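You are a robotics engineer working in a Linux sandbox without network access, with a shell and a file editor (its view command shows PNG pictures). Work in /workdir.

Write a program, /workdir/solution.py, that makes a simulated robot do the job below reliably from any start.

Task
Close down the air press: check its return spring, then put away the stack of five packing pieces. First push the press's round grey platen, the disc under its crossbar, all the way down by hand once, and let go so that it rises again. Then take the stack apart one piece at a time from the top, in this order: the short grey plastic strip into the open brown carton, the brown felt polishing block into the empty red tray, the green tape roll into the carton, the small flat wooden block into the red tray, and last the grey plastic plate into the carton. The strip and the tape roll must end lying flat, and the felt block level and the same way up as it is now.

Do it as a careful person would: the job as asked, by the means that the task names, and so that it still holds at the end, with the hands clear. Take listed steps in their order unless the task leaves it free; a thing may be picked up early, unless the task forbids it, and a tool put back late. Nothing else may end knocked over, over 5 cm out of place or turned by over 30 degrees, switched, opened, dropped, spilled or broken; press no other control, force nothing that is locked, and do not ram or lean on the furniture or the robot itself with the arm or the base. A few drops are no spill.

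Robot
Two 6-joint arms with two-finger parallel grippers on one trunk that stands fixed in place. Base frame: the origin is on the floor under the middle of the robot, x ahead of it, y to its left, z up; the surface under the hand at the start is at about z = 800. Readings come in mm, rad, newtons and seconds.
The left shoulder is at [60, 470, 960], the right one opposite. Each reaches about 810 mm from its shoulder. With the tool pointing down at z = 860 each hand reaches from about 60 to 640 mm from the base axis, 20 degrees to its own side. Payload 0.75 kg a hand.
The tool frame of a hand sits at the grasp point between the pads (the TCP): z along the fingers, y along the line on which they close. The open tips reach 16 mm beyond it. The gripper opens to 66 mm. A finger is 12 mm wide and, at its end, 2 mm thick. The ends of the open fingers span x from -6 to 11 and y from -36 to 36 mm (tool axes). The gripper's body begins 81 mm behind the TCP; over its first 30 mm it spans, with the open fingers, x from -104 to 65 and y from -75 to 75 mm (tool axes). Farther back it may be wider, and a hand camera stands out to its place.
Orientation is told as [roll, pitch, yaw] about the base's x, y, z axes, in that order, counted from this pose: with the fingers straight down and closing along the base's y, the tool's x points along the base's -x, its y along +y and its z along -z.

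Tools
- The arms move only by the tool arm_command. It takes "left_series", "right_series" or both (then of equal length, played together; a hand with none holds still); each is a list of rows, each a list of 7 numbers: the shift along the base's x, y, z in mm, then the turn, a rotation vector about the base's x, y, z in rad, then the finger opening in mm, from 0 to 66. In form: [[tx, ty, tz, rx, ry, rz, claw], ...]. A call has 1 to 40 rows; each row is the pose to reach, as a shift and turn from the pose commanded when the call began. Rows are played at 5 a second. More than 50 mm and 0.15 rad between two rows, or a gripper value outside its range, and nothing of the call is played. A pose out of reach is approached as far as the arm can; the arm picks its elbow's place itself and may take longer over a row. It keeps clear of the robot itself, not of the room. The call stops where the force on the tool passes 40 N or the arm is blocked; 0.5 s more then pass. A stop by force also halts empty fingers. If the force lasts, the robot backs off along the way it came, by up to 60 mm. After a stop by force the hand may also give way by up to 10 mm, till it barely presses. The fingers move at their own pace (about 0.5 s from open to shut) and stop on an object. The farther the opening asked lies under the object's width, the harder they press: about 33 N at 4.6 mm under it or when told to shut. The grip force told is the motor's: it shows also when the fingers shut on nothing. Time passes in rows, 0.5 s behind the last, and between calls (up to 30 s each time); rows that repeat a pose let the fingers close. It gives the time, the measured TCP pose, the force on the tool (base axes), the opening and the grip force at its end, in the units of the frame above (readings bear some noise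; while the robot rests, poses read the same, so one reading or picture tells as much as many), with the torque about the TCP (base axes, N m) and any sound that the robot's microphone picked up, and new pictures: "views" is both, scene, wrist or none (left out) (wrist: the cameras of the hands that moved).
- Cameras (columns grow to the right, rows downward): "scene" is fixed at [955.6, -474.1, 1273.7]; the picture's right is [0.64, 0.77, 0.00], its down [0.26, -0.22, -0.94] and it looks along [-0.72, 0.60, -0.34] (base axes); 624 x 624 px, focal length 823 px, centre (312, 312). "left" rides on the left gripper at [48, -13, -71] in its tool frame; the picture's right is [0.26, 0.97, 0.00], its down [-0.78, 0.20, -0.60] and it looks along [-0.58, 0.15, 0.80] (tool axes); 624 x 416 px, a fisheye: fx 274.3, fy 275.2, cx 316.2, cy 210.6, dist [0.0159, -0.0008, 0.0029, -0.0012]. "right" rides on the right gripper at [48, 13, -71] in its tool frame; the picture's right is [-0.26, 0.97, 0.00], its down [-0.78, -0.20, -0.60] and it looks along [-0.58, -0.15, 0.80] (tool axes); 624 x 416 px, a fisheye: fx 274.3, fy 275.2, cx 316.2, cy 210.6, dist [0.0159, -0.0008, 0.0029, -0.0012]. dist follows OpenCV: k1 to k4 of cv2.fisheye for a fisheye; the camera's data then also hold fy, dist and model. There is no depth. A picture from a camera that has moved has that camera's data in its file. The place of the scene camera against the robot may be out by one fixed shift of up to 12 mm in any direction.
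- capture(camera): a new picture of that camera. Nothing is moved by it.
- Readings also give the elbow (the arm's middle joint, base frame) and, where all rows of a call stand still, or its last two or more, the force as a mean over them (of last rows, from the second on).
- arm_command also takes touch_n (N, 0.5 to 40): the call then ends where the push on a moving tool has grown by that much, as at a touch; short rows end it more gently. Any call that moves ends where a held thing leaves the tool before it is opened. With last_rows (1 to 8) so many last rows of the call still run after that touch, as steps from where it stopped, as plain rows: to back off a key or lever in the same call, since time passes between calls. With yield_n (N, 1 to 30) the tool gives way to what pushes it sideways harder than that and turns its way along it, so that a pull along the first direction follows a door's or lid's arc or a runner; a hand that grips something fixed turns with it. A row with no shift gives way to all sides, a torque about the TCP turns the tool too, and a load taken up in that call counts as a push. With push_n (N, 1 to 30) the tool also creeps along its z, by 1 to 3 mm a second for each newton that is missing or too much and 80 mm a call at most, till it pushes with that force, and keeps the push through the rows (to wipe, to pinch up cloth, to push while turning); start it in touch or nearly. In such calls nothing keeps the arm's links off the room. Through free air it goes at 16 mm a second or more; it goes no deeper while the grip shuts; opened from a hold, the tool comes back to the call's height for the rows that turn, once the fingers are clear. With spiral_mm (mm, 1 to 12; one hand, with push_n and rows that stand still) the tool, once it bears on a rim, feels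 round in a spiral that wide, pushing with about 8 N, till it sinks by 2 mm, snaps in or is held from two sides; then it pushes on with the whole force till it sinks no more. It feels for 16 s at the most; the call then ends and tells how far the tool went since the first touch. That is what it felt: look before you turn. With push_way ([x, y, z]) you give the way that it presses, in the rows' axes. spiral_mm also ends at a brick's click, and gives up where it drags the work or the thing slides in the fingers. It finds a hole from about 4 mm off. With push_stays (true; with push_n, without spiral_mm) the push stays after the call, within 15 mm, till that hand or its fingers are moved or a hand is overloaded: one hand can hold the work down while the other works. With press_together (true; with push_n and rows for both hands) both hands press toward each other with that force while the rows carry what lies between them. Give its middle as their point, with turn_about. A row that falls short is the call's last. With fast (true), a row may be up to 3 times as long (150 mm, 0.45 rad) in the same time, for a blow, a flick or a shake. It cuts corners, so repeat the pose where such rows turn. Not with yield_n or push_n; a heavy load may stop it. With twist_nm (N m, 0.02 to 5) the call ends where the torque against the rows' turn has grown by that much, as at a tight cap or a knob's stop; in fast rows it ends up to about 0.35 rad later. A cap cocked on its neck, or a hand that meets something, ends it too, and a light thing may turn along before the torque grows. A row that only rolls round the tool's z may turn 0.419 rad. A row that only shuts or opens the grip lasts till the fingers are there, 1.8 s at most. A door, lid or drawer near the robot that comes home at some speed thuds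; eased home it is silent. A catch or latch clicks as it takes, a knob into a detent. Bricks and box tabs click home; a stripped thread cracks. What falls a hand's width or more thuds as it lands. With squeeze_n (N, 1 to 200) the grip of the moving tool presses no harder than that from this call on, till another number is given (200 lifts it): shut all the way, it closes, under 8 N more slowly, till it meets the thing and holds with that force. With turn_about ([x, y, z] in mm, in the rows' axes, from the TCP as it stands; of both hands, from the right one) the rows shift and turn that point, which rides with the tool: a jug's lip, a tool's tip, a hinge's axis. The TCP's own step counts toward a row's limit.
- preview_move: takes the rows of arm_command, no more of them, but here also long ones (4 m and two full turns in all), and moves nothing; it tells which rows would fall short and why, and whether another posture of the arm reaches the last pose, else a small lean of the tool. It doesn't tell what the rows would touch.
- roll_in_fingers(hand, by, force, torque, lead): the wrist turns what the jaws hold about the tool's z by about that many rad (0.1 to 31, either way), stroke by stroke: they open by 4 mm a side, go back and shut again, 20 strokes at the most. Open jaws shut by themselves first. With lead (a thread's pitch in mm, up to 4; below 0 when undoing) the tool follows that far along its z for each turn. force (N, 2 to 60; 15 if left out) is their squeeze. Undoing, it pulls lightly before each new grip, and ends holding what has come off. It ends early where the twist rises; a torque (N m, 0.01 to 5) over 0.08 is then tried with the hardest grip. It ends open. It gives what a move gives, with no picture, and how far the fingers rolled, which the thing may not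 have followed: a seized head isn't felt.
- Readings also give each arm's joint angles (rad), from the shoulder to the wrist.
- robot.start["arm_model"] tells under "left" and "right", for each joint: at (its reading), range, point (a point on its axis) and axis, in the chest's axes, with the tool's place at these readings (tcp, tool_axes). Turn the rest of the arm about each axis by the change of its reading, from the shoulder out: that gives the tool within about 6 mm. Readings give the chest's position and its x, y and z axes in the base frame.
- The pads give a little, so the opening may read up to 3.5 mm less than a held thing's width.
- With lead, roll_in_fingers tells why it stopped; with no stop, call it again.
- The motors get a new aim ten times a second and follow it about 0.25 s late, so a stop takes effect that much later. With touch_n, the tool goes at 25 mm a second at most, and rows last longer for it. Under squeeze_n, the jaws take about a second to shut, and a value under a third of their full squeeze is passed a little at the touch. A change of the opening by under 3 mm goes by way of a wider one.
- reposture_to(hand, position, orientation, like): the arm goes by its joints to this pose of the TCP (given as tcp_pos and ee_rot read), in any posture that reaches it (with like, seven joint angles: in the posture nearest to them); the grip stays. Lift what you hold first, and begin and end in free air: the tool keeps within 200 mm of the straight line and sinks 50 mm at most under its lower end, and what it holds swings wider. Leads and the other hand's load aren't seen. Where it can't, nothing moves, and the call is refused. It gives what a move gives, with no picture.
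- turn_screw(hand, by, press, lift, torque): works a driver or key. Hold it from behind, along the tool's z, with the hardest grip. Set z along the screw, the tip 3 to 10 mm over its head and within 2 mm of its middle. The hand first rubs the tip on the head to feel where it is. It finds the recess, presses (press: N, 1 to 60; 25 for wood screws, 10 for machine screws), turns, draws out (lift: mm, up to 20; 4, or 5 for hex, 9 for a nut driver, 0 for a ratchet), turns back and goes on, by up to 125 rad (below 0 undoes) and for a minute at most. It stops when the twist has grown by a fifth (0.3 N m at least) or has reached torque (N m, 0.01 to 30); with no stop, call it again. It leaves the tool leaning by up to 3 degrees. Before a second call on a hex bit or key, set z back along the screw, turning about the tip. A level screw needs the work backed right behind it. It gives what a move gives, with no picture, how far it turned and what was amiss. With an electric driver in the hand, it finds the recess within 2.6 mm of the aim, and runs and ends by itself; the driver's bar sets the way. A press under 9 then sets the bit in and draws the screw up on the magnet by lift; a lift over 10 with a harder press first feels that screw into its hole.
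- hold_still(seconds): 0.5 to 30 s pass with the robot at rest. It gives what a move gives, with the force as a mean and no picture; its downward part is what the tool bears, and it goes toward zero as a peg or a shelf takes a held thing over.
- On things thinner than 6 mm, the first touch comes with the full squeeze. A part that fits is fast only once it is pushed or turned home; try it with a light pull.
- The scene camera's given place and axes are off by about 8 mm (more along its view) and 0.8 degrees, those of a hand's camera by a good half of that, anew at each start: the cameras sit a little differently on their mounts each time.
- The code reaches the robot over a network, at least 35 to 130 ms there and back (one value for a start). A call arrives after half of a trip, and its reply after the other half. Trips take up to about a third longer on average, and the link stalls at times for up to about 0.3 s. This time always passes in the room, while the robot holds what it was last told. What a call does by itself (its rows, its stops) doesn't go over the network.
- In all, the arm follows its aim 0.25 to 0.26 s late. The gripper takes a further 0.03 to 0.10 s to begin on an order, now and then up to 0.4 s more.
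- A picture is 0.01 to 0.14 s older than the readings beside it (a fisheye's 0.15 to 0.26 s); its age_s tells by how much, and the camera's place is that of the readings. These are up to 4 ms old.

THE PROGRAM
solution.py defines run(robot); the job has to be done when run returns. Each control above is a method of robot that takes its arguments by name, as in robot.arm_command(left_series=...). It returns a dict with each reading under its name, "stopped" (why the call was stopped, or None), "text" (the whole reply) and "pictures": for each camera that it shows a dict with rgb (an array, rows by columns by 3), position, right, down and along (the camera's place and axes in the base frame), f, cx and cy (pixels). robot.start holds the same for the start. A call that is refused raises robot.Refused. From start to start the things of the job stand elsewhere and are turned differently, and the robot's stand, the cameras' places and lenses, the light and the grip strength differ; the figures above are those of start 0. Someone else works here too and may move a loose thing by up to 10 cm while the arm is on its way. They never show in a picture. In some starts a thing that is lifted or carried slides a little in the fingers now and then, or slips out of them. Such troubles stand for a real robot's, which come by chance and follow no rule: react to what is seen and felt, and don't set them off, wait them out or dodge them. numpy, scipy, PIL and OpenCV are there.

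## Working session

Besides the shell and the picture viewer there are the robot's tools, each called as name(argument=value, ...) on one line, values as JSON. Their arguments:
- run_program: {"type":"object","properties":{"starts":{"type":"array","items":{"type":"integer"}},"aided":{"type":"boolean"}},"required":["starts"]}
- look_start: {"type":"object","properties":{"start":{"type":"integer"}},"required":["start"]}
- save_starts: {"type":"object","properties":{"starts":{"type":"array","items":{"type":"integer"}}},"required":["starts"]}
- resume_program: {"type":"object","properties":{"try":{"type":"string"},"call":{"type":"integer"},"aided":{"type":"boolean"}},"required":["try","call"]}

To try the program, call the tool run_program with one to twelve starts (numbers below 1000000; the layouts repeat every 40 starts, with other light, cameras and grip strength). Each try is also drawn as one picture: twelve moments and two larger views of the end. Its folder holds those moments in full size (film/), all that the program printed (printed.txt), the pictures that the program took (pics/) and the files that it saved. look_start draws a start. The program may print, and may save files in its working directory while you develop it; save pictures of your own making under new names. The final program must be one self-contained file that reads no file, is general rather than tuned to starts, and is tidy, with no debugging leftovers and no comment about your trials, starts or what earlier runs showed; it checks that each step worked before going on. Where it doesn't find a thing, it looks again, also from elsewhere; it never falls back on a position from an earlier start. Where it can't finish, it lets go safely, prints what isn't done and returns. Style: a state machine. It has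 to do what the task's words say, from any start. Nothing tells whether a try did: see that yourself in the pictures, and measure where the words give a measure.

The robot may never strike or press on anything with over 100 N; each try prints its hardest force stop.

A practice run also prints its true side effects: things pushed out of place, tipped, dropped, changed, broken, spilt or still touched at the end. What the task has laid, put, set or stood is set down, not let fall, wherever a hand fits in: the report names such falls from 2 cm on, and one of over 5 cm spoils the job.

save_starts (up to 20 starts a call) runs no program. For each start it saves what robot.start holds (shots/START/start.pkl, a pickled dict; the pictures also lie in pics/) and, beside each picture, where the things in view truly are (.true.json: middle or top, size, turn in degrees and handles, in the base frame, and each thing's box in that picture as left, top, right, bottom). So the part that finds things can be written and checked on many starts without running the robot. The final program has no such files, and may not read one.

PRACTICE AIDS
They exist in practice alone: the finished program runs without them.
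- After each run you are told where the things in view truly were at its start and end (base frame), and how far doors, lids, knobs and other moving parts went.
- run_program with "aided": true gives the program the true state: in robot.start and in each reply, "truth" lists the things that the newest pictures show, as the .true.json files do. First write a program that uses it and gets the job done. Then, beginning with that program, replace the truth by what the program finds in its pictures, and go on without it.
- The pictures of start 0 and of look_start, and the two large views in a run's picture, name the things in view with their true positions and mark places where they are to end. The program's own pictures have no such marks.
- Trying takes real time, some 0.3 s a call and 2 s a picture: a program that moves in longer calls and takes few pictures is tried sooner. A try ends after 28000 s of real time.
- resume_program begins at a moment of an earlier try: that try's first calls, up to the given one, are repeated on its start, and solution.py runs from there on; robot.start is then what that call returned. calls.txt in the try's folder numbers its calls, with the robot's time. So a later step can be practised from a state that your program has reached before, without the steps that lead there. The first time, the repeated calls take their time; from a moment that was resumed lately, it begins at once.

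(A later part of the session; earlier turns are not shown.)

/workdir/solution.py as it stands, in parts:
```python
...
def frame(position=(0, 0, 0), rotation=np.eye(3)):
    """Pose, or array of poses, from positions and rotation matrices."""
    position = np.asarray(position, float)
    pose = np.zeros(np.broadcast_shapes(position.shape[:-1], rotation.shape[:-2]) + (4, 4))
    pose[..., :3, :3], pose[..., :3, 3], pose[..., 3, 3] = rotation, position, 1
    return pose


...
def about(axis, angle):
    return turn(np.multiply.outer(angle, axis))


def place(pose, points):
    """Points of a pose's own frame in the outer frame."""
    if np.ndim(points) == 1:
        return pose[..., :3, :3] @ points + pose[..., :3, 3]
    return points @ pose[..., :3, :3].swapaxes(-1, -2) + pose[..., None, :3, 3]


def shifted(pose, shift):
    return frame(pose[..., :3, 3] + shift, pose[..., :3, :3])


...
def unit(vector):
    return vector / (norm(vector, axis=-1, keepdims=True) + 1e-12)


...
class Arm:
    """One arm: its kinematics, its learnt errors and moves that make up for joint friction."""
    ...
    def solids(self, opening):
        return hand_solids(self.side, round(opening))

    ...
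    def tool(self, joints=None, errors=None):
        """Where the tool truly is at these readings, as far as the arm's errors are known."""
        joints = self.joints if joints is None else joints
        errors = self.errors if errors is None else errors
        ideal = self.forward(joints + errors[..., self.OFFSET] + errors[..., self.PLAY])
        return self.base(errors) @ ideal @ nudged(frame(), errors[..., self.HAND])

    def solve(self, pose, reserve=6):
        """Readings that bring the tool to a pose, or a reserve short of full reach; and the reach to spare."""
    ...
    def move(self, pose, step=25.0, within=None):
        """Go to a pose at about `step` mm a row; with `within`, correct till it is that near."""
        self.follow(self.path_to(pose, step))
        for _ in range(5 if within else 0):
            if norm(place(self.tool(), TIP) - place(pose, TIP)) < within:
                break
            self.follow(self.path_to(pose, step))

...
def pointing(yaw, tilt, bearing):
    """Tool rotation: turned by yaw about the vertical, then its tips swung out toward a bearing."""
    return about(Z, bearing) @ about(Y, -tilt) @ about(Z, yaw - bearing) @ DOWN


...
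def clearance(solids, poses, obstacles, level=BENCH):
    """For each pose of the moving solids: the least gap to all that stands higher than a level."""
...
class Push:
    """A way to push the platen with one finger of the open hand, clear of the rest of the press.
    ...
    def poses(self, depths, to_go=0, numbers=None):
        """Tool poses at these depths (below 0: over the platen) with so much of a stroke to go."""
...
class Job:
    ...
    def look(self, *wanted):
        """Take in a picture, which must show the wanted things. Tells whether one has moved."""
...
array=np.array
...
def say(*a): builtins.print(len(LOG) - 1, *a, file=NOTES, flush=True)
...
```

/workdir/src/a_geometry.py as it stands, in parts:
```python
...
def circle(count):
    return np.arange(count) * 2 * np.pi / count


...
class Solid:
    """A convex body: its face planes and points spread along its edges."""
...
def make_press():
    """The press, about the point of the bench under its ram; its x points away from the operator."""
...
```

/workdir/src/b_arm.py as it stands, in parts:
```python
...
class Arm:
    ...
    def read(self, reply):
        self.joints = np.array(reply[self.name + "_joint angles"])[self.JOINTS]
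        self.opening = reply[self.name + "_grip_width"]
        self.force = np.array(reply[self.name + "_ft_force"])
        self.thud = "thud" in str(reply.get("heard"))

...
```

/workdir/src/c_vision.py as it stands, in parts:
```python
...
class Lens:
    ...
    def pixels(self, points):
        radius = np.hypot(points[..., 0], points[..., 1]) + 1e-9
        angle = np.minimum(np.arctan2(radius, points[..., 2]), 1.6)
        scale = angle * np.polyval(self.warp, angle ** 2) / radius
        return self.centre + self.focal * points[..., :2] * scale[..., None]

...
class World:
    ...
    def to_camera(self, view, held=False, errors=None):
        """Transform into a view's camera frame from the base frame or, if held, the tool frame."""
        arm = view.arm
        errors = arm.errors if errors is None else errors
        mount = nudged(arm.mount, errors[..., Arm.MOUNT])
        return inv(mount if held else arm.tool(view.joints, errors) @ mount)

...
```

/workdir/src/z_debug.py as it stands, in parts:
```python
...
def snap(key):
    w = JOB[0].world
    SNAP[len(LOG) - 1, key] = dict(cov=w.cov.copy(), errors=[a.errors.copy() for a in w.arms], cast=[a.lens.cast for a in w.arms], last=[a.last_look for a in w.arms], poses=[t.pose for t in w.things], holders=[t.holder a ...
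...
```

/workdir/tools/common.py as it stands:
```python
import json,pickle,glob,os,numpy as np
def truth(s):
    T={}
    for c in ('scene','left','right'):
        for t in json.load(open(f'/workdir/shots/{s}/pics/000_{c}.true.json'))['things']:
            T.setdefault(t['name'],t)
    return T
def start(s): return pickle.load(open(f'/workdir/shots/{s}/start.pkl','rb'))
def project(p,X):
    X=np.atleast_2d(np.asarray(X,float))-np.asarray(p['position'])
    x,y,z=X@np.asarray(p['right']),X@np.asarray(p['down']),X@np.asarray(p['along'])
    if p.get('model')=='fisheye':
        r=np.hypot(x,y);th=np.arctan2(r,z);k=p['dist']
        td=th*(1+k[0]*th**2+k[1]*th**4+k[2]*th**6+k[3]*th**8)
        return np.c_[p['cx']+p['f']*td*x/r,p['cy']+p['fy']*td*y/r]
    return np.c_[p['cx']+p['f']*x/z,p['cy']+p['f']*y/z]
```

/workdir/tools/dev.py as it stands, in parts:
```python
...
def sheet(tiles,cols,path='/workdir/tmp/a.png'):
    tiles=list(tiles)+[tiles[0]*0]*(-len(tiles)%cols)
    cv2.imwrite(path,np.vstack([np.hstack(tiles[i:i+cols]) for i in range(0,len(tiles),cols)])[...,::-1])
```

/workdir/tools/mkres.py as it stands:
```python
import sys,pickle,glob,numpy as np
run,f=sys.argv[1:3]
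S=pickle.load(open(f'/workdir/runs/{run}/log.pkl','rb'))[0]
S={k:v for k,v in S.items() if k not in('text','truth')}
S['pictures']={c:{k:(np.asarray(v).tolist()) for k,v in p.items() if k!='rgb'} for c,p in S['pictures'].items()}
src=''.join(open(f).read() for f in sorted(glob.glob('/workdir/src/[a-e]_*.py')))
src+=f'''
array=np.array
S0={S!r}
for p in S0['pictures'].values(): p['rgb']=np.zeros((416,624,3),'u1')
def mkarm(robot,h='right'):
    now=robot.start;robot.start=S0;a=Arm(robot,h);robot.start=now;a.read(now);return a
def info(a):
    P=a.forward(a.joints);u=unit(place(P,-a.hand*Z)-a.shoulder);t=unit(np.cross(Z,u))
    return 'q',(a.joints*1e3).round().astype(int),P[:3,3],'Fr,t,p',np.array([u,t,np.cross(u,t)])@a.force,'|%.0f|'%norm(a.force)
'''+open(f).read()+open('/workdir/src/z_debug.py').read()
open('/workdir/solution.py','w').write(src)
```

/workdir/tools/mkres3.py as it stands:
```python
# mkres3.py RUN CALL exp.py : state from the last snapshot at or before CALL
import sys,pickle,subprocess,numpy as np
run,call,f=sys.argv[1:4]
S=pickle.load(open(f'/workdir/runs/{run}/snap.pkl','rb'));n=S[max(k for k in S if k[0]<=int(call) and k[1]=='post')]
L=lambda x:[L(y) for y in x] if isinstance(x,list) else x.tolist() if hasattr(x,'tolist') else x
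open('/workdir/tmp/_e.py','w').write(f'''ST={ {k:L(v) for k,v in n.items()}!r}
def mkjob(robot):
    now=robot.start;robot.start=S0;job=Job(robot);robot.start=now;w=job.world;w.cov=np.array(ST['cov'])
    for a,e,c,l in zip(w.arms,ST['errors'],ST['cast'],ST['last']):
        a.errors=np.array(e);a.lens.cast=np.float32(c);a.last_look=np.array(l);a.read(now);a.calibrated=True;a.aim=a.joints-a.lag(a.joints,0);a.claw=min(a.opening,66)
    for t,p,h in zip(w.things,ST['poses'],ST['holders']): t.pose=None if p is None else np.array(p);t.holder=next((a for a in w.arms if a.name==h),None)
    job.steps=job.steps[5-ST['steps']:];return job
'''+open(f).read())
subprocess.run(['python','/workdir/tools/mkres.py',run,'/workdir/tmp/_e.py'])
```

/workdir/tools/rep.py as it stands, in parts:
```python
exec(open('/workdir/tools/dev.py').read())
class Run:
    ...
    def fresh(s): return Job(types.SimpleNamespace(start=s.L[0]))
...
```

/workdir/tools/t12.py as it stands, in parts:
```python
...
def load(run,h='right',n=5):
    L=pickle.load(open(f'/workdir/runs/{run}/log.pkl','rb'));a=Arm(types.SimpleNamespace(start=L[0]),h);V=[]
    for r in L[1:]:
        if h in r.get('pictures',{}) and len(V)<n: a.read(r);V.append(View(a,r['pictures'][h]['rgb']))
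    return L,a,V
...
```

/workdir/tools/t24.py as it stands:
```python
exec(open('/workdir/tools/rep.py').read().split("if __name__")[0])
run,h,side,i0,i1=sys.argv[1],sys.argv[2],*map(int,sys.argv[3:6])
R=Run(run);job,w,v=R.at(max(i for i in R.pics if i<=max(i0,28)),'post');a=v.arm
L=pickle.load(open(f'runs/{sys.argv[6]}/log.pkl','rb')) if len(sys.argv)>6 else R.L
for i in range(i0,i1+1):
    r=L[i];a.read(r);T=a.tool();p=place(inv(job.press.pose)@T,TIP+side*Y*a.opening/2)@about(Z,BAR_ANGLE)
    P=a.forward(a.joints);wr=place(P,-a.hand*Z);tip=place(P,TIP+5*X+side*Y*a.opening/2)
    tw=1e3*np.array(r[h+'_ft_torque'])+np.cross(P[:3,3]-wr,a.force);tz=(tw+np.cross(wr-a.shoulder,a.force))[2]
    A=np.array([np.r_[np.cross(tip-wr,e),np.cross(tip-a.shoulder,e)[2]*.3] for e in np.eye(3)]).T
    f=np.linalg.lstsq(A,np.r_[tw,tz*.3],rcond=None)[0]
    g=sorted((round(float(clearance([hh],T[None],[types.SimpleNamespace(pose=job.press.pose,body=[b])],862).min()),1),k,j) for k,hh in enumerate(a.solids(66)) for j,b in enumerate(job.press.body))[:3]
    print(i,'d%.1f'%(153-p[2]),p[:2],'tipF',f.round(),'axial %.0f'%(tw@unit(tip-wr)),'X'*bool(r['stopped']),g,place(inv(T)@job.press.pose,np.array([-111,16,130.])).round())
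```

View /workdir/tmp/a.png

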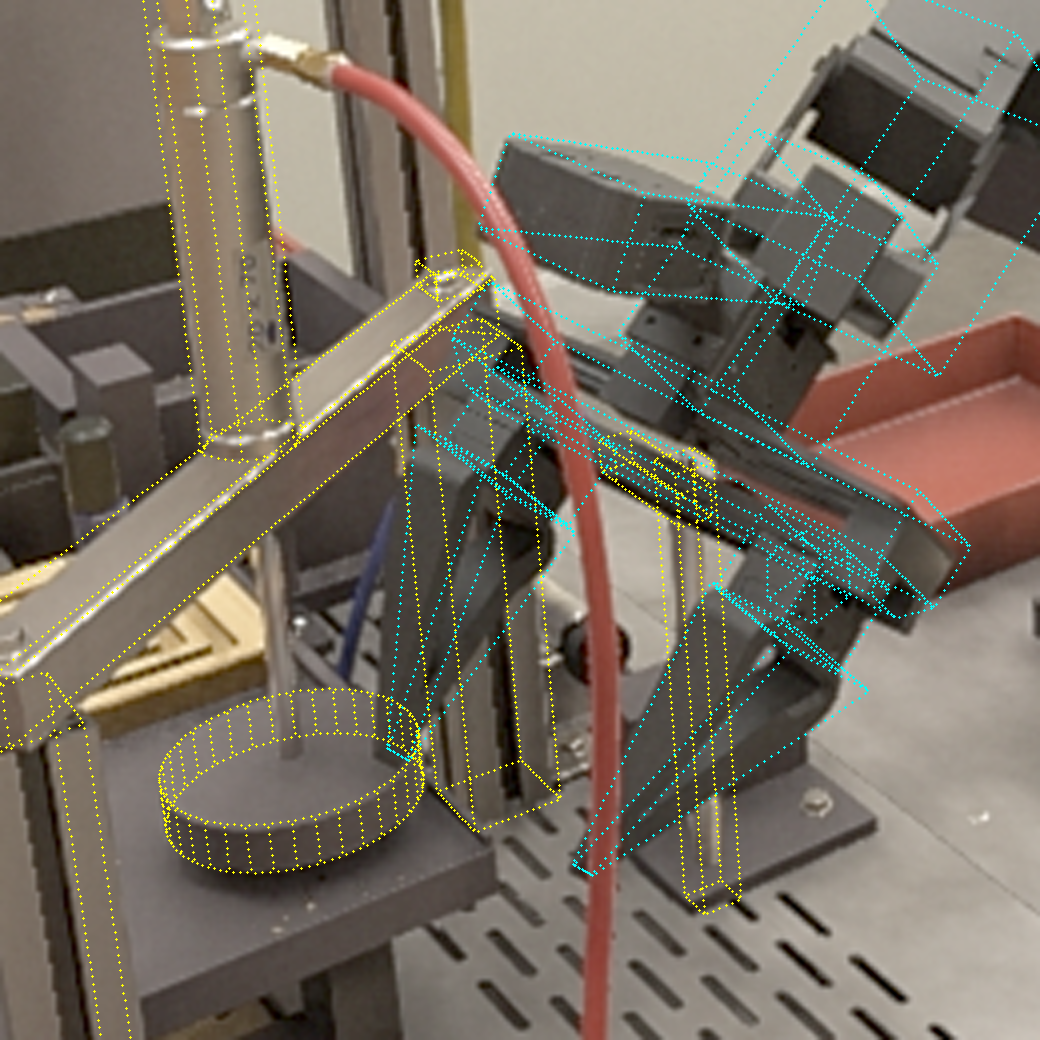

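```bash
cd /workdir && for s in 3 8 9 10 11 12 13; do echo "== $s"; e=$(grep -m1 PLATEN runs/035_start$s/notes.txt | cut -d' ' -f1); grep ' push ' runs/035_start$s/notes.txt; python tools/t24.py 035_start$s right -1 29 $e | grep -v ' X ' | awk '{d=substr($2,2)+0; if (d>30) print}'; done
```

```text
== 3
28 push right -0.3 [ -1.   -3.5  23.8 -35.   45.4  11.   35.4]
30 d34.8 [-7.5 24.8] tipF [-7. -7. 22.] axial -598  [(3.9, 0, 0), (9.0, 2, 0), (10.7, 4, 0)] [ 48. -16. -61.]
31 d33.9 [-5.5 26.4] tipF [-7. -5. 21.] axial 77  [(4.3, 2, 5), (7.1, 4, 5), (8.3, 0, 5)] [ 25. -26. -72.]
32 d68.2 [-6.3 25.2] tipF [-1.  0. 27.] axial -688  [(1.1, 4, 5), (2.1, 0, 0), (3.8, 4, 0)] [ 23. -14. -81.]
34 d37.2 [-5.3 23.7] tipF [ 9.  6. 15.] axial 63  [(3.8, 4, 5), (5.2, 2, 5), (7.7, 2, 6)] [ 23. -24. -74.]
36 d48.3 [-1.8 21.1] tipF [ 7.  9. 12.] axial 194  [(-0.5, 0, 0), (4.4, 4, 0), (6.1, 2, 0)] [ 39. -13. -75.]
== 8
28 push right 5.5 [ -1.    5.9  23.1 -39.2  34.3  10.   57.5]
30 d38.3 [ 3.4 25.5] tipF [-1. -5. 22.] axial -571  [(10.2, 6, 5), (10.7, 0, 0), (12.6, 6, 6)] [ 52. -14. -68.]
31 d37.1 [ 3.5 27. ] tipF [-1.  3. 20.] axial 156  [(7.8, 2, 5), (8.9, 4, 5), (12.5, 6, 5)] [ 32. -28. -78.]
32 d69.6 [ 2.6 26.9] tipF [-1. -0. 30.] axial -464  [(7.5, 4, 5), (9.2, 0, 0), (10.5, 6, 5)] [ 30. -18. -86.]
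33 d69.7 [ 2.5 27.1] tipF [ 3.  3. 31.] axial -372  [(7.4, 4, 5), (9.2, 0, 0), (10.6, 6, 5)] [ 30. -18. -86.]
== 9
29 push right 8.2 [ -1.    6.3  20.6 -40.6  31.1   8.6  70.8]
31 d36.6 [ 4.7 18.5] tipF [-0. -4. 23.] axial -467  [(7.7, 0, 0), (9.2, 7, 10), (9.7, 6, 5)] [ 57. -13. -71.]
32 d36.6 [ 5.5 20.1] tipF [ 0.  3. 20.] axial 339  [(10.8, 6, 5), (12.6, 2, 5), (14.3, 5, 5)] [ 37. -29. -82.]
33 d71.6 [ 4.5 19.5] tipF [-1. -2. 31.] axial -448  [(8.8, 0, 0), (10.1, 6, 5), (10.3, 5, 5)] [ 34. -20. -92.]
34 d71.3 [ 4.8 19.9] tipF [ 3. -1. 29.] axial -403  [(9.0, 0, 0), (10.3, 6, 5), (10.7, 5, 5)] [ 35. -21. -92.]
== 10
28 push right 8.6 [ -1.    1.3  21.6 -40.8  30.2   9.5  76.3]
30 d36.3 [ 0.1 22. ] tipF [ 4.  3. 26.] axial -479  [(11.5, 0, 0), (11.5, 7, 10), (11.9, 6, 5)] [ 55. -14. -65.]
31 d37.0 [ 0.2 22.3] tipF [-1.  2. 22.] axial 278  [(11.9, 2, 5), (12.7, 6, 5), (13.9, 4, 5)] [ 37. -30. -76.]
32 d70.5 [ 0.4 23.5] tipF [-1.  1. 34.] axial -560  [(-1.5, 1, 0), (-1.5, 1, 1), (-1.5, 1, 2)] [ 35. -24. -87.]
33 d71.0 [ 0.  22.6] tipF [ 4.  3. 33.] axial -382  [(-1.8, 1, 0), (-1.8, 1, 1), (-1.8, 1, 2)] [ 34. -23. -87.]
== 11
29 push right 4.6 [ -1.    6.4  23.9 -38.2  33.1  11.6  53.3]
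31 d32.3 [ 5.9 24.1] tipF [-4. -7. 24.] axial -466  [(8.6, 6, 5), (9.3, 0, 0), (9.8, 6, 6)] [ 57. -11. -67.]
32 d33.2 [ 6.2 26.1] tipF [ 3.  4. 19.] axial 286  [(10.5, 2, 5), (11.3, 6, 5), (12.3, 4, 5)] [ 35. -27. -79.]
33 d66.1 [ 4.5 25.3] tipF [-3. -5. 26.] axial -472  [(7.1, 0, 0), (7.5, 6, 5), (8.9, 4, 0)] [ 33. -15. -86.]
34 d66.5 [ 4.4 25.6] tipF [-3. -5. 27.] axial -480  [(7.1, 0, 0), (7.8, 6, 5), (9.0, 4, 0)] [ 33. -15. -86.]
== 12
28 push right -1.2 [ -1.   -4.7  23.3 -34.2  47.   17.3  35.3]
30 d38.1 [-8.5 26.1] tipF [ 7.  6. 25.] axial -455  [(3.6, 0, 0), (7.4, 4, 1), (8.1, 2, 0)] [ 44. -17. -62.]
31 d33.9 [-6.5 24.7] tipF [ 7.  8. 16.] axial -28  [(2.7, 2, 5), (5.5, 4, 5), (7.1, 2, 6)] [ 23. -28. -73.]
32 d66.1 [-7.2 25.8] tipF [-9. -4. 42.] axial -556  [(2.2, 0, 0), (3.0, 4, 5), (4.0, 4, 0)] [ 24. -15. -79.]
35 d35.5 [-5.4 24.2] tipF [ 6.  5. 15.] axial -2  [(3.7, 2, 5), (5.0, 4, 5), (7.1, 2, 6)] [ 24. -27. -74.]
36 d65.4 [-6.3 26.4] tipF [-19. -11.  48.] axial -610  [(1.9, 0, 0), (3.6, 4, 0), (3.6, 4, 5)] [ 25. -15. -79.]
39 d35.8 [-5.3 24. ] tipF [ 7.  2. 15.] axial 25  [(4.1, 2, 5), (4.8, 4, 5), (7.0, 2, 6)] [ 24. -26. -74.]
41 d34.9 [-5.8 22.2] tipF [ 1. -2. 15.] axial 16  [(4.9, 4, 5), (5.4, 2, 5), (7.6, 2, 6)] [ 24. -25. -75.]
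43 d35.4 [-6.8 19.2] tipF [ 7.  3. 16.] axial 13  [(4.6, 4, 5), (7.8, 2, 5), (7.8, 2, 6)] [ 24. -23. -76.]
44 d65.4 [-8.4 24.8] tipF [-20. -10.  54.] axial -463  [(1.7, 0, 0), (3.6, 4, 0), (3.7, 4, 5)] [ 24. -14. -78.]
45 d69.5 [-8.7 28.8] tipF [-37. -20.  67.] axial -149  [(1.0, 4, 0), (3.7, 0, 0), (3.8, 4, 1)] [ 25. -14. -77.]
47 d52.2 [-5.2 31.1] tipF [-9. -6.  7.] axial -48  [(2.7, 0, 0), (4.5, 4, 0), (9.1, 4, 1)] [ 37. -19. -69.]
== 13
28 push right 5.8 [ -1.    5.5  22.3 -39.4  34.2   9.4  58.9]
30 d38.8 [ 3.5 23.8] tipF [ 1.  1. 24.] axial -529  [(8.7, 6, 5), (9.7, 0, 0), (11.2, 6, 6)] [ 52. -12. -70.]
31 d39.5 [ 3.4 26.3] tipF [-4.  1. 20.] axial 208  [(7.4, 2, 5), (7.5, 4, 5), (10.4, 6, 5)] [ 30. -29. -79.]
32 d69.2 [ 2.1 25.2] tipF [-5. -1. 36.] axial -338  [(8.1, 4, 5), (8.9, 0, 0), (10.4, 6, 5)] [ 31. -18. -87.]
33 d69.4 [ 2.1 25.7] tipF [-1.  3. 36.] axial -251  [(8.2, 4, 5), (9.1, 0, 0), (10.9, 2, 5)] [ 31. -19. -86.]
```

```bash
cd /workdir && cat > tmp/exp16.py <<'E'
def run(robot):
    job=mkjob(robot);a=job.arms[0];p=Push.__new__(Push);p.arm,p.press=a,job.press;p.numbers=np.array([-1,6.3,23.7,-33.8,26.5,16.2,52.3])/[1,1,1,57,57,57,100]
    top=place(job.press.pose,np.array([-111,16,130.]));R=about(Z,.35)@p.poses([68],0)[0][:3,:3]
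    def do(f,*x,**k):
        try: f(*x,**k);return True
        except Blocked: return False
    def at(y,z): return frame(top-R@np.array([27,y,z]),R)
    do(a.move,shifted(a.tool(),25*Z),10);do(a.move,shifted(at(-23,-85),70*Z),10)
    job.arm=a;job.look(job.press)
    for y in (-23,-12,-35):
        for z in (-70,-78,-85,-92,-100):
            do(a.move,shifted(at(y,z),22*Z),8,within=3)
            do(a.move,shifted(at(y,z),-24*Z),5);T=a.tool()
            g=sorted((round(float(clearance([hh],T[None],[SN(pose=job.press.pose,body=[b])],800).min()),1),k,j) for k,hh in enumerate(a.solids(66)) for j,b in enumerate(job.press.body))[:3]
            say('R',y,z,place(inv(T),top),'short %.1f'%(T[2,3]-at(y,z)[2,3]+24),a.force,g)
            do(a.move,shifted(a.tool(),22*Z),8)
    do(a.move,shifted(a.tool(),60*Z),8)
from types import SimpleNamespace as SN
E
python tools/mkres3.py 035_start2 28 tmp/exp16.py; python -m py_compile solution.py
```

```text
(no output)
```

resume_program(try="035_start2", call=28)

```text
start 2: the program ran to its end; ended at 285 s after 88 calls; force stops 5, the hardest at 48 N; side effects: none; picture: runs/038_start2/film.png
truly, at the start (base frame, mm): press platen middle [701.0, -143.0, 946.0], slid to -0.0 (shut 0.0, open 70.0); short grey plastic strip middle [410.0, -130.0, 882.0], turned -90.0 degrees; coaster carton middle [448.0, 25.0, 822.0], turned -31.0 degrees; felt polishing block middle [410.0, -130.0, 858.0], turned -90.0 degrees; red parts tray middle [387.0, -280.0, 816.0], turned 0.0 degrees; insulating tape middle [410.0, -130.0, 832.0], turned -90.0 degrees; wooden packing piece middle [410.0, -130.0, 819.0], turned -90.0 degrees; grey plastic plate middle [410.0, -130.0, 807.0], turned -90.0 degrees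; clamp pad middle [577.0, -234.0, 830.0], slid to -0.0 (shut 0.0, open 30.0); pine blank middle [622.0, 147.0, 834.0], turned -88.0 degrees
truly, at the end (base frame, mm): press platen middle [701.0, -143.0, 946.0], slid to -0.0 (shut 0.0, open 70.0); short grey plastic strip middle [410.0, -130.0, 882.0], turned -90.0 degrees; coaster carton middle [448.0, 25.0, 822.0], turned -31.0 degrees; felt polishing block middle [410.0, -130.0, 858.0], turned -90.0 degrees; red parts tray middle [387.0, -280.0, 816.0], turned 0.0 degrees; insulating tape middle [410.0, -130.0, 832.0], turned -90.0 degrees; wooden packing piece middle [410.0, -130.0, 819.0], turned -90.0 degrees; grey plastic plate middle [410.0, -130.0, 807.0], turned -90.0 degrees; pine blank middle [622.0, 147.0, 834.0], turned -88.0 degrees; clamp pad middle [577.0, -234.0, 830.0], slid to -0.0 (shut 0.0, open 30.0); pine blank middle [621.0, 147.0, 822.0], turned -88.0 degrees; grooved pine coaster middle [719.0, -265.0, 864.0], turned -90.0 degrees; blue glue dauber middle [740.0, 145.0, 826.0], turned -80.0 degrees; blue parts box middle [620.0, 205.0, 822.0], turned -90.0 degrees; black vacuum lever middle [863.0, 165.0, 883.0], turned to -25.0 degrees (shut -25.0, open 25.0); thin grey plastic shim middle [947.0, -75.0, 857.0], turned -90.0 degrees
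truly, parts that move: press platen slides from 0 (shut) to 70 (open) mm: -0 at the start, -0 to -0 on the way, -0 at the end; clamp pad slides from 0 (shut) to 30 (open) mm: -0 at the start, -0 to -0 on the way, -0 at the end; fittings drawer slides from 0 (shut) to 340 (open) mm: 0 at the start, 0 to 0 on the way, 0 at the end; transfer pusher slides from 0 (shut) to 122 (open) mm: -0 at the start, -0 to -0 on the way, -0 at the end; black vacuum lever turns from -25 (shut) to 25 (open) degrees: -25 at the start, -25 to -25 on the way, -25 at the end
```

```bash
cd /workdir; d=$(ls -d runs/* | tail -1); grep ' R \|STOP' $d/notes.txt | cut -c1-150
```

```text
5 R -23 -70 [ 25.2 -23.9 -73.7] short 22.3 [-1.  -0.1 14.7] [(6.1, 2, 5), (6.1, 4, 5), (10.5, 0, 5)]
10 R -23 -78 [ 25.7 -24.9 -82.1] short 22.4 [ 7.5  6.1 19.5] [(2.9, 4, 5), (5.0, 2, 5), (9.2, 2, 6)]
15 R -23 -85 [ 29.5 -23.7 -83.8] short 29.2 [-5.1 -2.7 22.2] [(6.6, 4, 5), (7.8, 2, 5), (10.8, 5, 5)]
19 R -23 -92 [ 37.1 -22.5 -89.5] short 38.3 [ 2.5  3.5 23.8] [(12.5, 2, 5), (13.2, 5, 5), (13.6, 6, 5)]
23 STOP stopped in row 8 (right hand): F at 40 N  12
24 R -23 -100 [  21.2  -27.2 -106.6] short 17.3 [5.4 6.6 7.8] [(1.7, 5, 5), (2.5, 4, 5), (4.5, 5, 6)]
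27 R -12 -70 [ 26.  -12.9 -75.7] short 22.5 [13.2  7.2 19. ] [(5.5, 4, 5), (9.9, 2, 5), (10.1, 6, 5)]
34 R -12 -78 [ 26.4 -13.3 -81.7] short 23.5 [-13.   -8.1  19.3] [(3.5, 4, 5), (6.3, 6, 5), (10.3, 4, 6)]
42 R -12 -85 [ 28.1 -11.1 -83.6] short 28.4 [-17.5 -12.5  25. ] [(3.8, 6, 5), (5.3, 4, 5), (7.6, 6, 6)]
47 STOP stopped in row 11 (right hand): F at 47 N  12
48 R -12 -92 [ 34.9 -11.6 -88. ] short 36.4 [-10.3  -3.8  20.8] [(4.5, 6, 5), (9.2, 6, 6), (11.7, 4, 0)]
56 STOP stopped in row 9 (right hand): F at 40 N  10
57 STOP stopped in row 4 (right hand): F at 40 N  5
58 R -12 -100 [  23.7  -15.3 -106.4] short 20.4 [12.1 11.6 11.2] [(-0.1, 5, 5), (2.7, 4, 5), (3.8, 6, 5)]
59 STOP stopped in row 5 (right hand): F at 48 N  5
63 R -35 -70 [ 25.4 -37.5 -76. ] short 19.8 [-2.1  0.6 15. ] [(0.8, 2, 5), (4.9, 4, 5), (5.7, 0, 5)]
68 R -35 -78 [ 26.7 -37.2 -81.6] short 22.9 [-1.5  0.4 20.1] [(1.0, 2, 5), (3.8, 4, 5), (8.0, 2, 6)]
75 R -35 -85 [ 28.  -35.5 -83.7] short 28.1 [-16.2  -8.4  28.7] [(2.5, 2, 5), (5.2, 4, 5), (8.1, 2, 6)]
80 R -35 -92 [ 33.3 -38.9 -93.4] short 31.1 [-1.4  1.6 23.3] [(9.8, 2, 5), (10.5, 4, 5), (10.8, 2, 6)]
86 R -35 -100 [  10.8  -40.8 -114.4] short 1.4 [8.8 8.8 7.3] [(1.3, 4, 5), (4.4, 4, 6), (6.8, 6, 14)]
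```

```bash
cd /workdir && cat > tools/t25.py <<'E'
exec(open('/workdir/tools/rep.py').read().split("if __name__")[0])
from types import SimpleNamespace as SN
D=[]
def add(run,calls,tag,log=None,snap=None):
    R=Run(run);job,w,v=R.at(max(i for i in R.pics if i<=28),'post');a=v.arm;L=pickle.load(open(f'runs/{log}/log.pkl','rb')) if log else R.L
    if snap:
        S=pickle.load(open(f'runs/{log}/snap.pkl','rb'));n=S[max(k for k in S if k[1]=='post')];a.errors=n['errors'][0];job.press.pose=n['poses'][-1]
    for i in calls: a.read(L[i]);D.append((f'{tag} {(log or run)[:3]}{run[9:]}:{i}',inv(job.press.pose)@a.tool()))
add('035_start2',[5,10,15,19,24,27,34,42,48,58,63,68,75,80,86],'probe','038_start2',1)
add('035_start2',[36,39,42,45],'stall');add('035_start19',[12,15,18],'stall','036_start19');add('035_start12',[32,36,44,45],'stall');add('035_start3',[32],'stall');add('035_start8',[32],'stall?');add('035_start13',[32],'stall?')
add('035_start9',[33],'free');add('035_start10',[32],'free');add('035_start11',[33],'free?')
add('035_start2',[33,35,38,41],'wound');add('035_start12',[31,35,39,41,43],'wound');add('035_start19',[9,11,14],'wfree','036_start19');add('035_start3',[31],'wfree')
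pickle.dump(D,open('tmp/contacts.pkl','wb'))
E
python tools/t25.py; cat > tmp/c.py <<'E'
exec(open('/workdir/tools/dev.py').read())
D=pickle.load(open('tmp/contacts.pkl','rb'));pr=make_press()
im=np.full((800,1200,3),255,'u1')
for n,T in D:
    c={'probe':(0,0,0),'stall':(0,0,255),'stall?':(255,0,255),'free':(0,160,0),'free?':(0,200,200),'wound':(0,120,255),'wfree':(0,200,0)}[n.split()[0]]
    p=place(inv(T),np.array([-111,16,130.]))
    for o,q in ((0,(p[2]+120,p[0])),(600,(p[2]+120,-p[1]))):
        u=(int(o+q[0]*10),int(q[1]*16));cv2.circle(im,u,4,c,-1);cv2.putText(im,'%.0f'%(p[1] if o==0 else p[0]),(u[0]+5,u[1]),0,.4,c,1)
for o in (0,600):
    for z in range(-120,-60,10): cv2.line(im,(o+(z+120)*10,0),(o+(z+120)*10,800),(220,220,220));cv2.putText(im,str(z),(o+(z+120)*10,12),0,.4,(0,0,0))
for x in range(0,50,10): cv2.line(im,(0,x*16),(1200,x*16),(220,220,220));cv2.putText(im,str(x),(0,x*16),0,.4,(0,0,0))
cv2.imwrite('tmp/a.png',im)
E
python tmp/c.py
```

```text
(no output)
```

View /workdir/tmp/a.png

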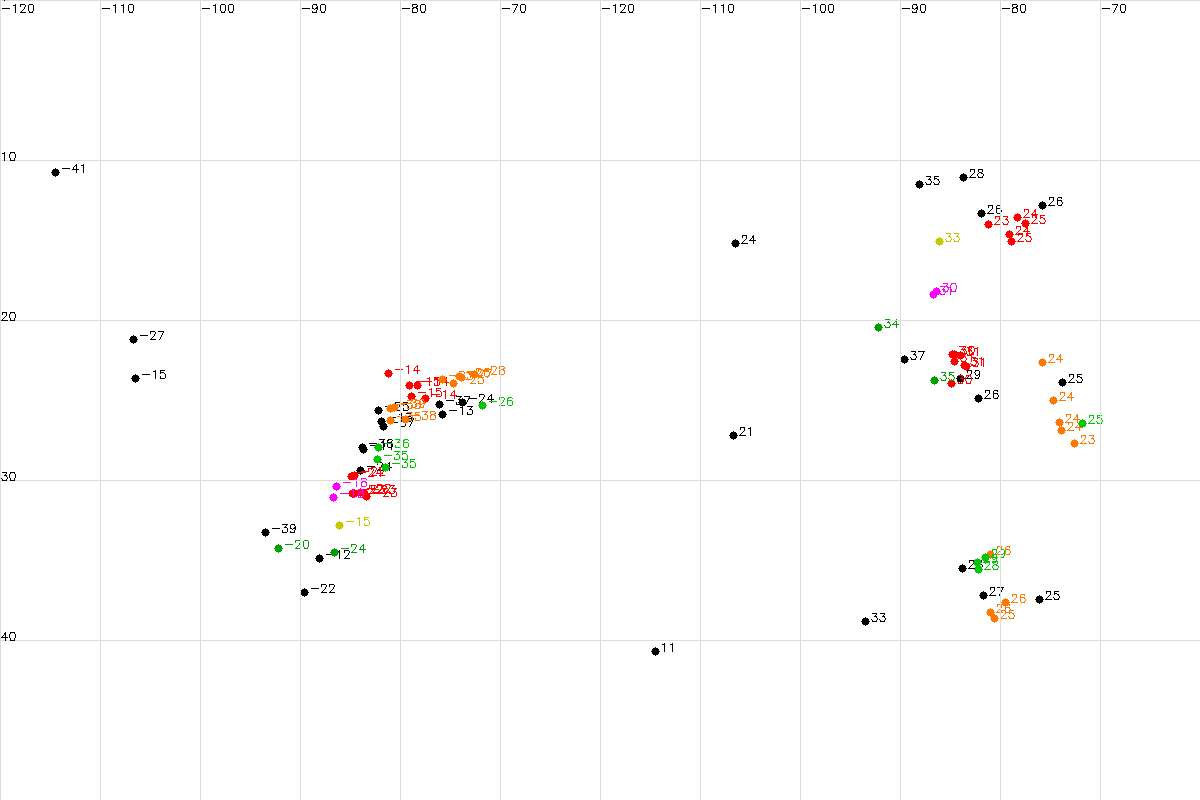

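```bash
cd /workdir && for d in runs/0[01]*; do echo $d $(ls $d/pics 2>/dev/null | grep -c 'scene.png') $(ls $d/pics 2>/dev/null | grep -c 't.png') $(ls $d | grep -v 'calls\|film\|pics\|printed\|solution\|notes' | head -5); done
```

```text
runs/003_start0 9 39 log.pkl
runs/004_start20 12 13 log.pkl
runs/005_start10 1 3 log.pkl
runs/005_start4 1 3 log.pkl
runs/006_start4 1 18 log.pkl
runs/007_start3 1 12 log.pkl
runs/007_start9 1 11 log.pkl
runs/008_start3 0 0
runs/009_start3 0 0 log.pkl
runs/010_start9 0 0 log.pkl
runs/011_start3 1 13 log.pkl
runs/011_start9 1 13 log.pkl
runs/012_start9 0 0 log.pkl
runs/013_start9 1 7 log.pkl
runs/014_start9 1 15 log.pkl
runs/015_start1 1 13 log.pkl
runs/015_start3 1 13 log.pkl
runs/016_start1 0 1 log.pkl
runs/017_start1 0 1 log.pkl
runs/018_start1 0 1 log.pkl
runs/019_start1 0 0 log.pkl
```

```bash
cd /workdir && python - <<'E'
import cv2,glob,numpy as np
F=sorted(glob.glob('runs/004_start20/pics/*scene.png'))
T=[]
for f in F:
    im=cv2.resize(cv2.imread(f),(312,312),interpolation=cv2.INTER_AREA);cv2.putText(im,f.split('/')[-1][:3],(3,15),0,.5,(0,255,255),2);T.append(im)
cv2.imwrite('tmp/a.png',np.vstack([np.hstack(T[i:i+4]) for i in (0,4,8)]))
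E
```

```text
(no output)
```

View /workdir/tmp/a.png

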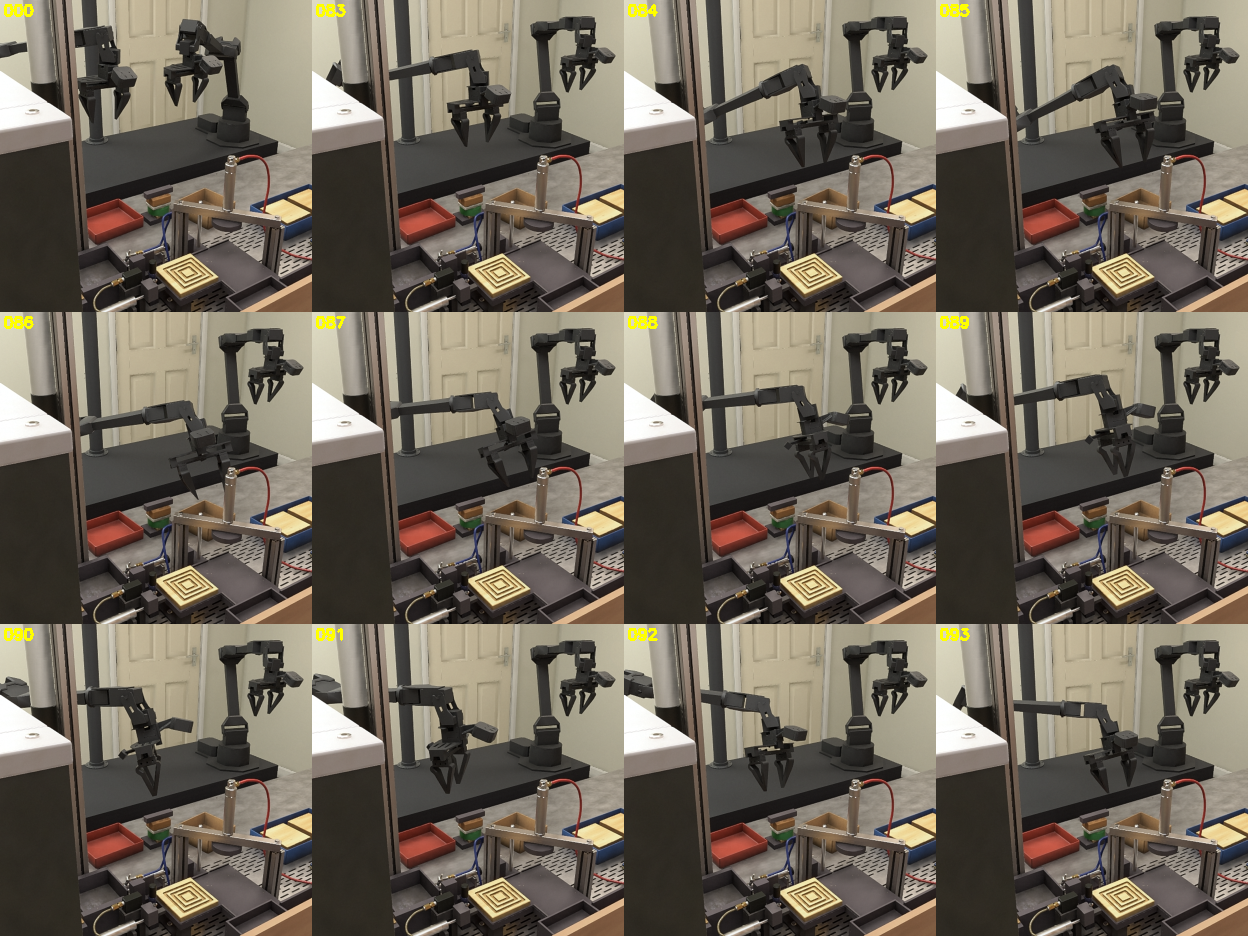

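```bash
cd /workdir && cat > tmp/exp17.py <<'E'
def run(robot):
    a=Arm(robot,'right');c=robot.start['pictures']['scene'];eye=np.array(c['position']);T=[]
    def px(P):
        q=(P-eye)@np.c_[c['right'],c['down'],c['along']];return q[...,:2]/q[...,2:]*c['f']+[c['cx'],c['cy']]
    mid=eye+470*unit(np.array(c['along'])-.0*np.array(c['right'])-.15*np.array(c['down']));b=np.arctan2(*(eye-mid)[1::-1])
    for yaw in (1.57,2.1,2.6,3.0):
        R=pointing(b+yaw,.25,b);P=frame(mid-R@np.array([0,0,-90]),R);say(a.solve(P))
        a.move(P,30);im=robot.capture(camera='scene')['pictures']['scene']['rgb']
        o=px(place(a.tool(),np.array([0,0,-85.])));M=np.array([[2,0,310-2*o[0]],[0,2,280-2*o[1]]])
        T.append(cv2.warpAffine((255*np.clip(im/150.,0,1)**.8).astype('u1'),M,(620,560),flags=cv2.INTER_CUBIC))
    cv2.imwrite('o.png',np.vstack([np.hstack(T[:2]),np.hstack(T[2:])])[...,::-1])
E
cat src/[a-e]_*.py tmp/exp17.py src/z_debug.py > solution.py; python -m py_compile solution.py
```

```text
(no output)
```

run_program(starts=[0])

```text
start 0: the program ran to its end; ended at 10 s after 8 calls; force stops 0; side effects: none; picture: runs/039_start0/film.png
truly, at the start (base frame, mm): press platen middle [651.0, -43.0, 946.0], slid to -0.0 (shut 0.0, open 70.0); short grey plastic strip middle [360.0, -30.0, 882.0], turned -90.0 degrees; coaster carton middle [411.0, 162.0, 822.0], turned 75.0 degrees; felt polishing block middle [360.0, -30.0, 858.0], turned -90.0 degrees; red parts tray middle [310.0, -171.0, 816.0], turned -10.0 degrees; insulating tape middle [360.0, -30.0, 832.0], turned -90.0 degrees; wooden packing piece middle [360.0, -30.0, 819.0], turned -90.0 degrees; grey plastic plate middle [360.0, -30.0, 807.0], turned -90.0 degrees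; clamp pad middle [527.0, -134.0, 830.0], slid to -0.0 (shut 0.0, open 30.0); pine blank middle [572.0, 247.0, 834.0], turned -88.0 degrees; pine blank middle [571.0, 247.0, 822.0], turned -88.0 degrees; pine blank middle [572.0, 247.0, 810.0], turned -90.0 degrees; fittings drawer middle [356.0, 43.0, 675.0], slid to 0.0 (shut 0.0, open 340.0)
truly, at the end (base frame, mm): press platen middle [651.0, -43.0, 946.0], slid to -0.0 (shut 0.0, open 70.0); short grey plastic strip middle [360.0, -30.0, 882.0], turned -90.0 degrees; coaster carton middle [411.0, 162.0, 822.0], turned 75.0 degrees; felt polishing block middle [360.0, -30.0, 858.0], turned -90.0 degrees; red parts tray middle [310.0, -171.0, 816.0], turned -10.0 degrees; insulating tape middle [360.0, -30.0, 832.0], turned -90.0 degrees; wooden packing piece middle [360.0, -30.0, 819.0], turned -90.0 degrees; grey plastic plate middle [360.0, -30.0, 807.0], turned -90.0 degrees; black suction head middle [653.0, -295.0, 885.0], turned -90.0 degrees; transfer pusher middle [681.0, -269.0, 873.0], slid to -0.0 (shut 0.0, open 122.0); grooved pine coaster middle [669.0, -164.0, 864.0], turned -90.0 degrees; cork scrap middle [607.0, -387.0, 879.0], turned -90.0 degrees; clamp pad middle [527.0, -134.0, 830.0], slid to -0.0 (shut 0.0, open 30.0); cork scrap middle [627.0, -389.0, 879.0], turned -90.0 degrees; long grey plastic bar middle [520.0, -481.0, 809.0], turned -90.0 degrees; clear acrylic offcut middle [444.0, -404.0, 755.0], turned -108.0 degrees
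truly, parts that move: press platen slides from 0 (shut) to 70 (open) mm: -0 at the start, -0 to -0 on the way, -0 at the end; clamp pad slides from 0 (shut) to 30 (open) mm: -0 at the start, -0 to -0 on the way, -0 at the end; fittings drawer slides from 0 (shut) to 340 (open) mm: 0 at the start, 0 to 0 on the way, 0 at the end; transfer pusher slides from 0 (shut) to 122 (open) mm: -0 at the start, -0 to -0 on the way, -0 at the end
```

View /workdir/runs/039_start0/o.png

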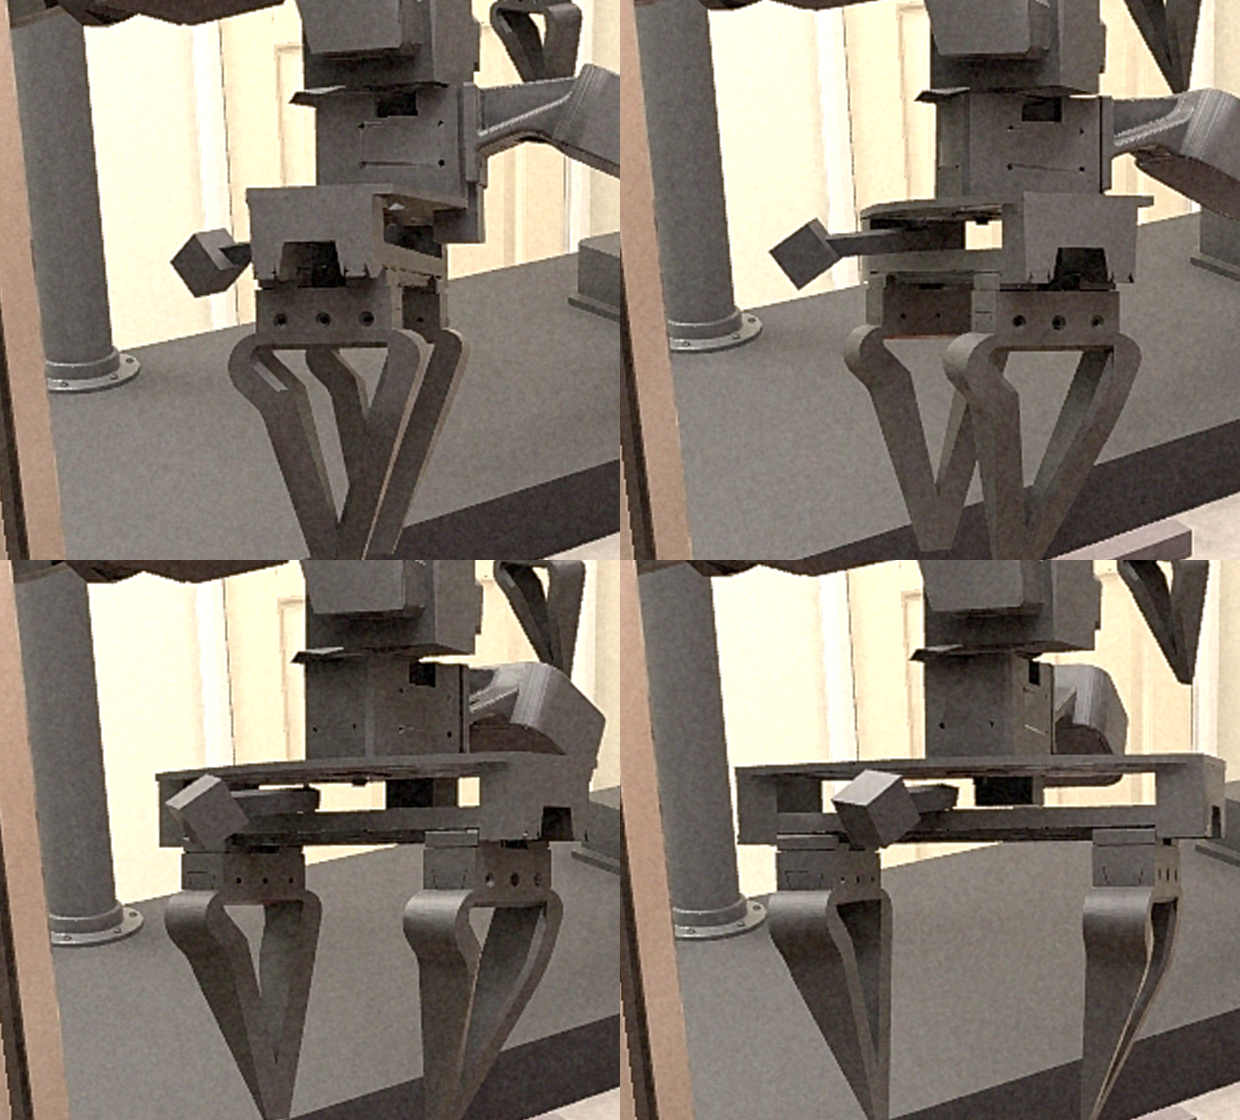

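```bash
cd /workdir && cat > tmp/c.py <<'E'
exec(open('/workdir/tools/rep.py').read().split("if __name")[0])
C=[]
for s in (5,6,7,12,19):
    R=Run(f'035_start{s}')
    for i in R.pics:
        n=R.S.get((i,'post'))
        if not n or n['poses'][-1] is None: continue
        job=R.fresh();h,=R.L[i]['pictures'];a=job.arms[h=='left'];a.read(R.L[i]);a.errors=n['errors'][h=='left']
        cam=job.world.to_camera(types.SimpleNamespace(arm=a,joints=a.joints))@n['poses'][-1];q=place(cam,np.array([-111,10,124.]));u=a.lens.pixels(q)
        if 60<u[0]<590 and 30<u[1]<(290 if u[0]>540 else 190): C.append((norm(q),s,i,u,R.L[i]['pictures'][h]['rgb'],cam,a.lens))
C.sort(key=lambda c:c[0]);T=[];seen=[]
for d,s,i,u,im,cam,lens in C:
    e=inv(cam)[:3,3]
    if any(norm(e-x)<35 for x in seen): continue
    seen.append(e);k=400/(274*110/d);M=np.array([[k,0,200-k*u[0]],[0,k,200-k*u[1]]]);t=cv2.warpAffine(im,M,(400,400),flags=cv2.INTER_CUBIC)
    for so in make_press().body[5:7]:
        for p in lens.pixels(place(cam,Solid(so.corners,step=3).points)): cv2.circle(t,tuple((M@np.r_[p,1]).astype(int).tolist()),1,(0,255,255),-1)
    cv2.putText(t,f'{s}:{i} {e.round()}',(3,15),0,.5,(255,255,0),2);T.append(t)
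sheet(T[:6],3)
E
python tmp/c.py
```

```text
(no output)
```

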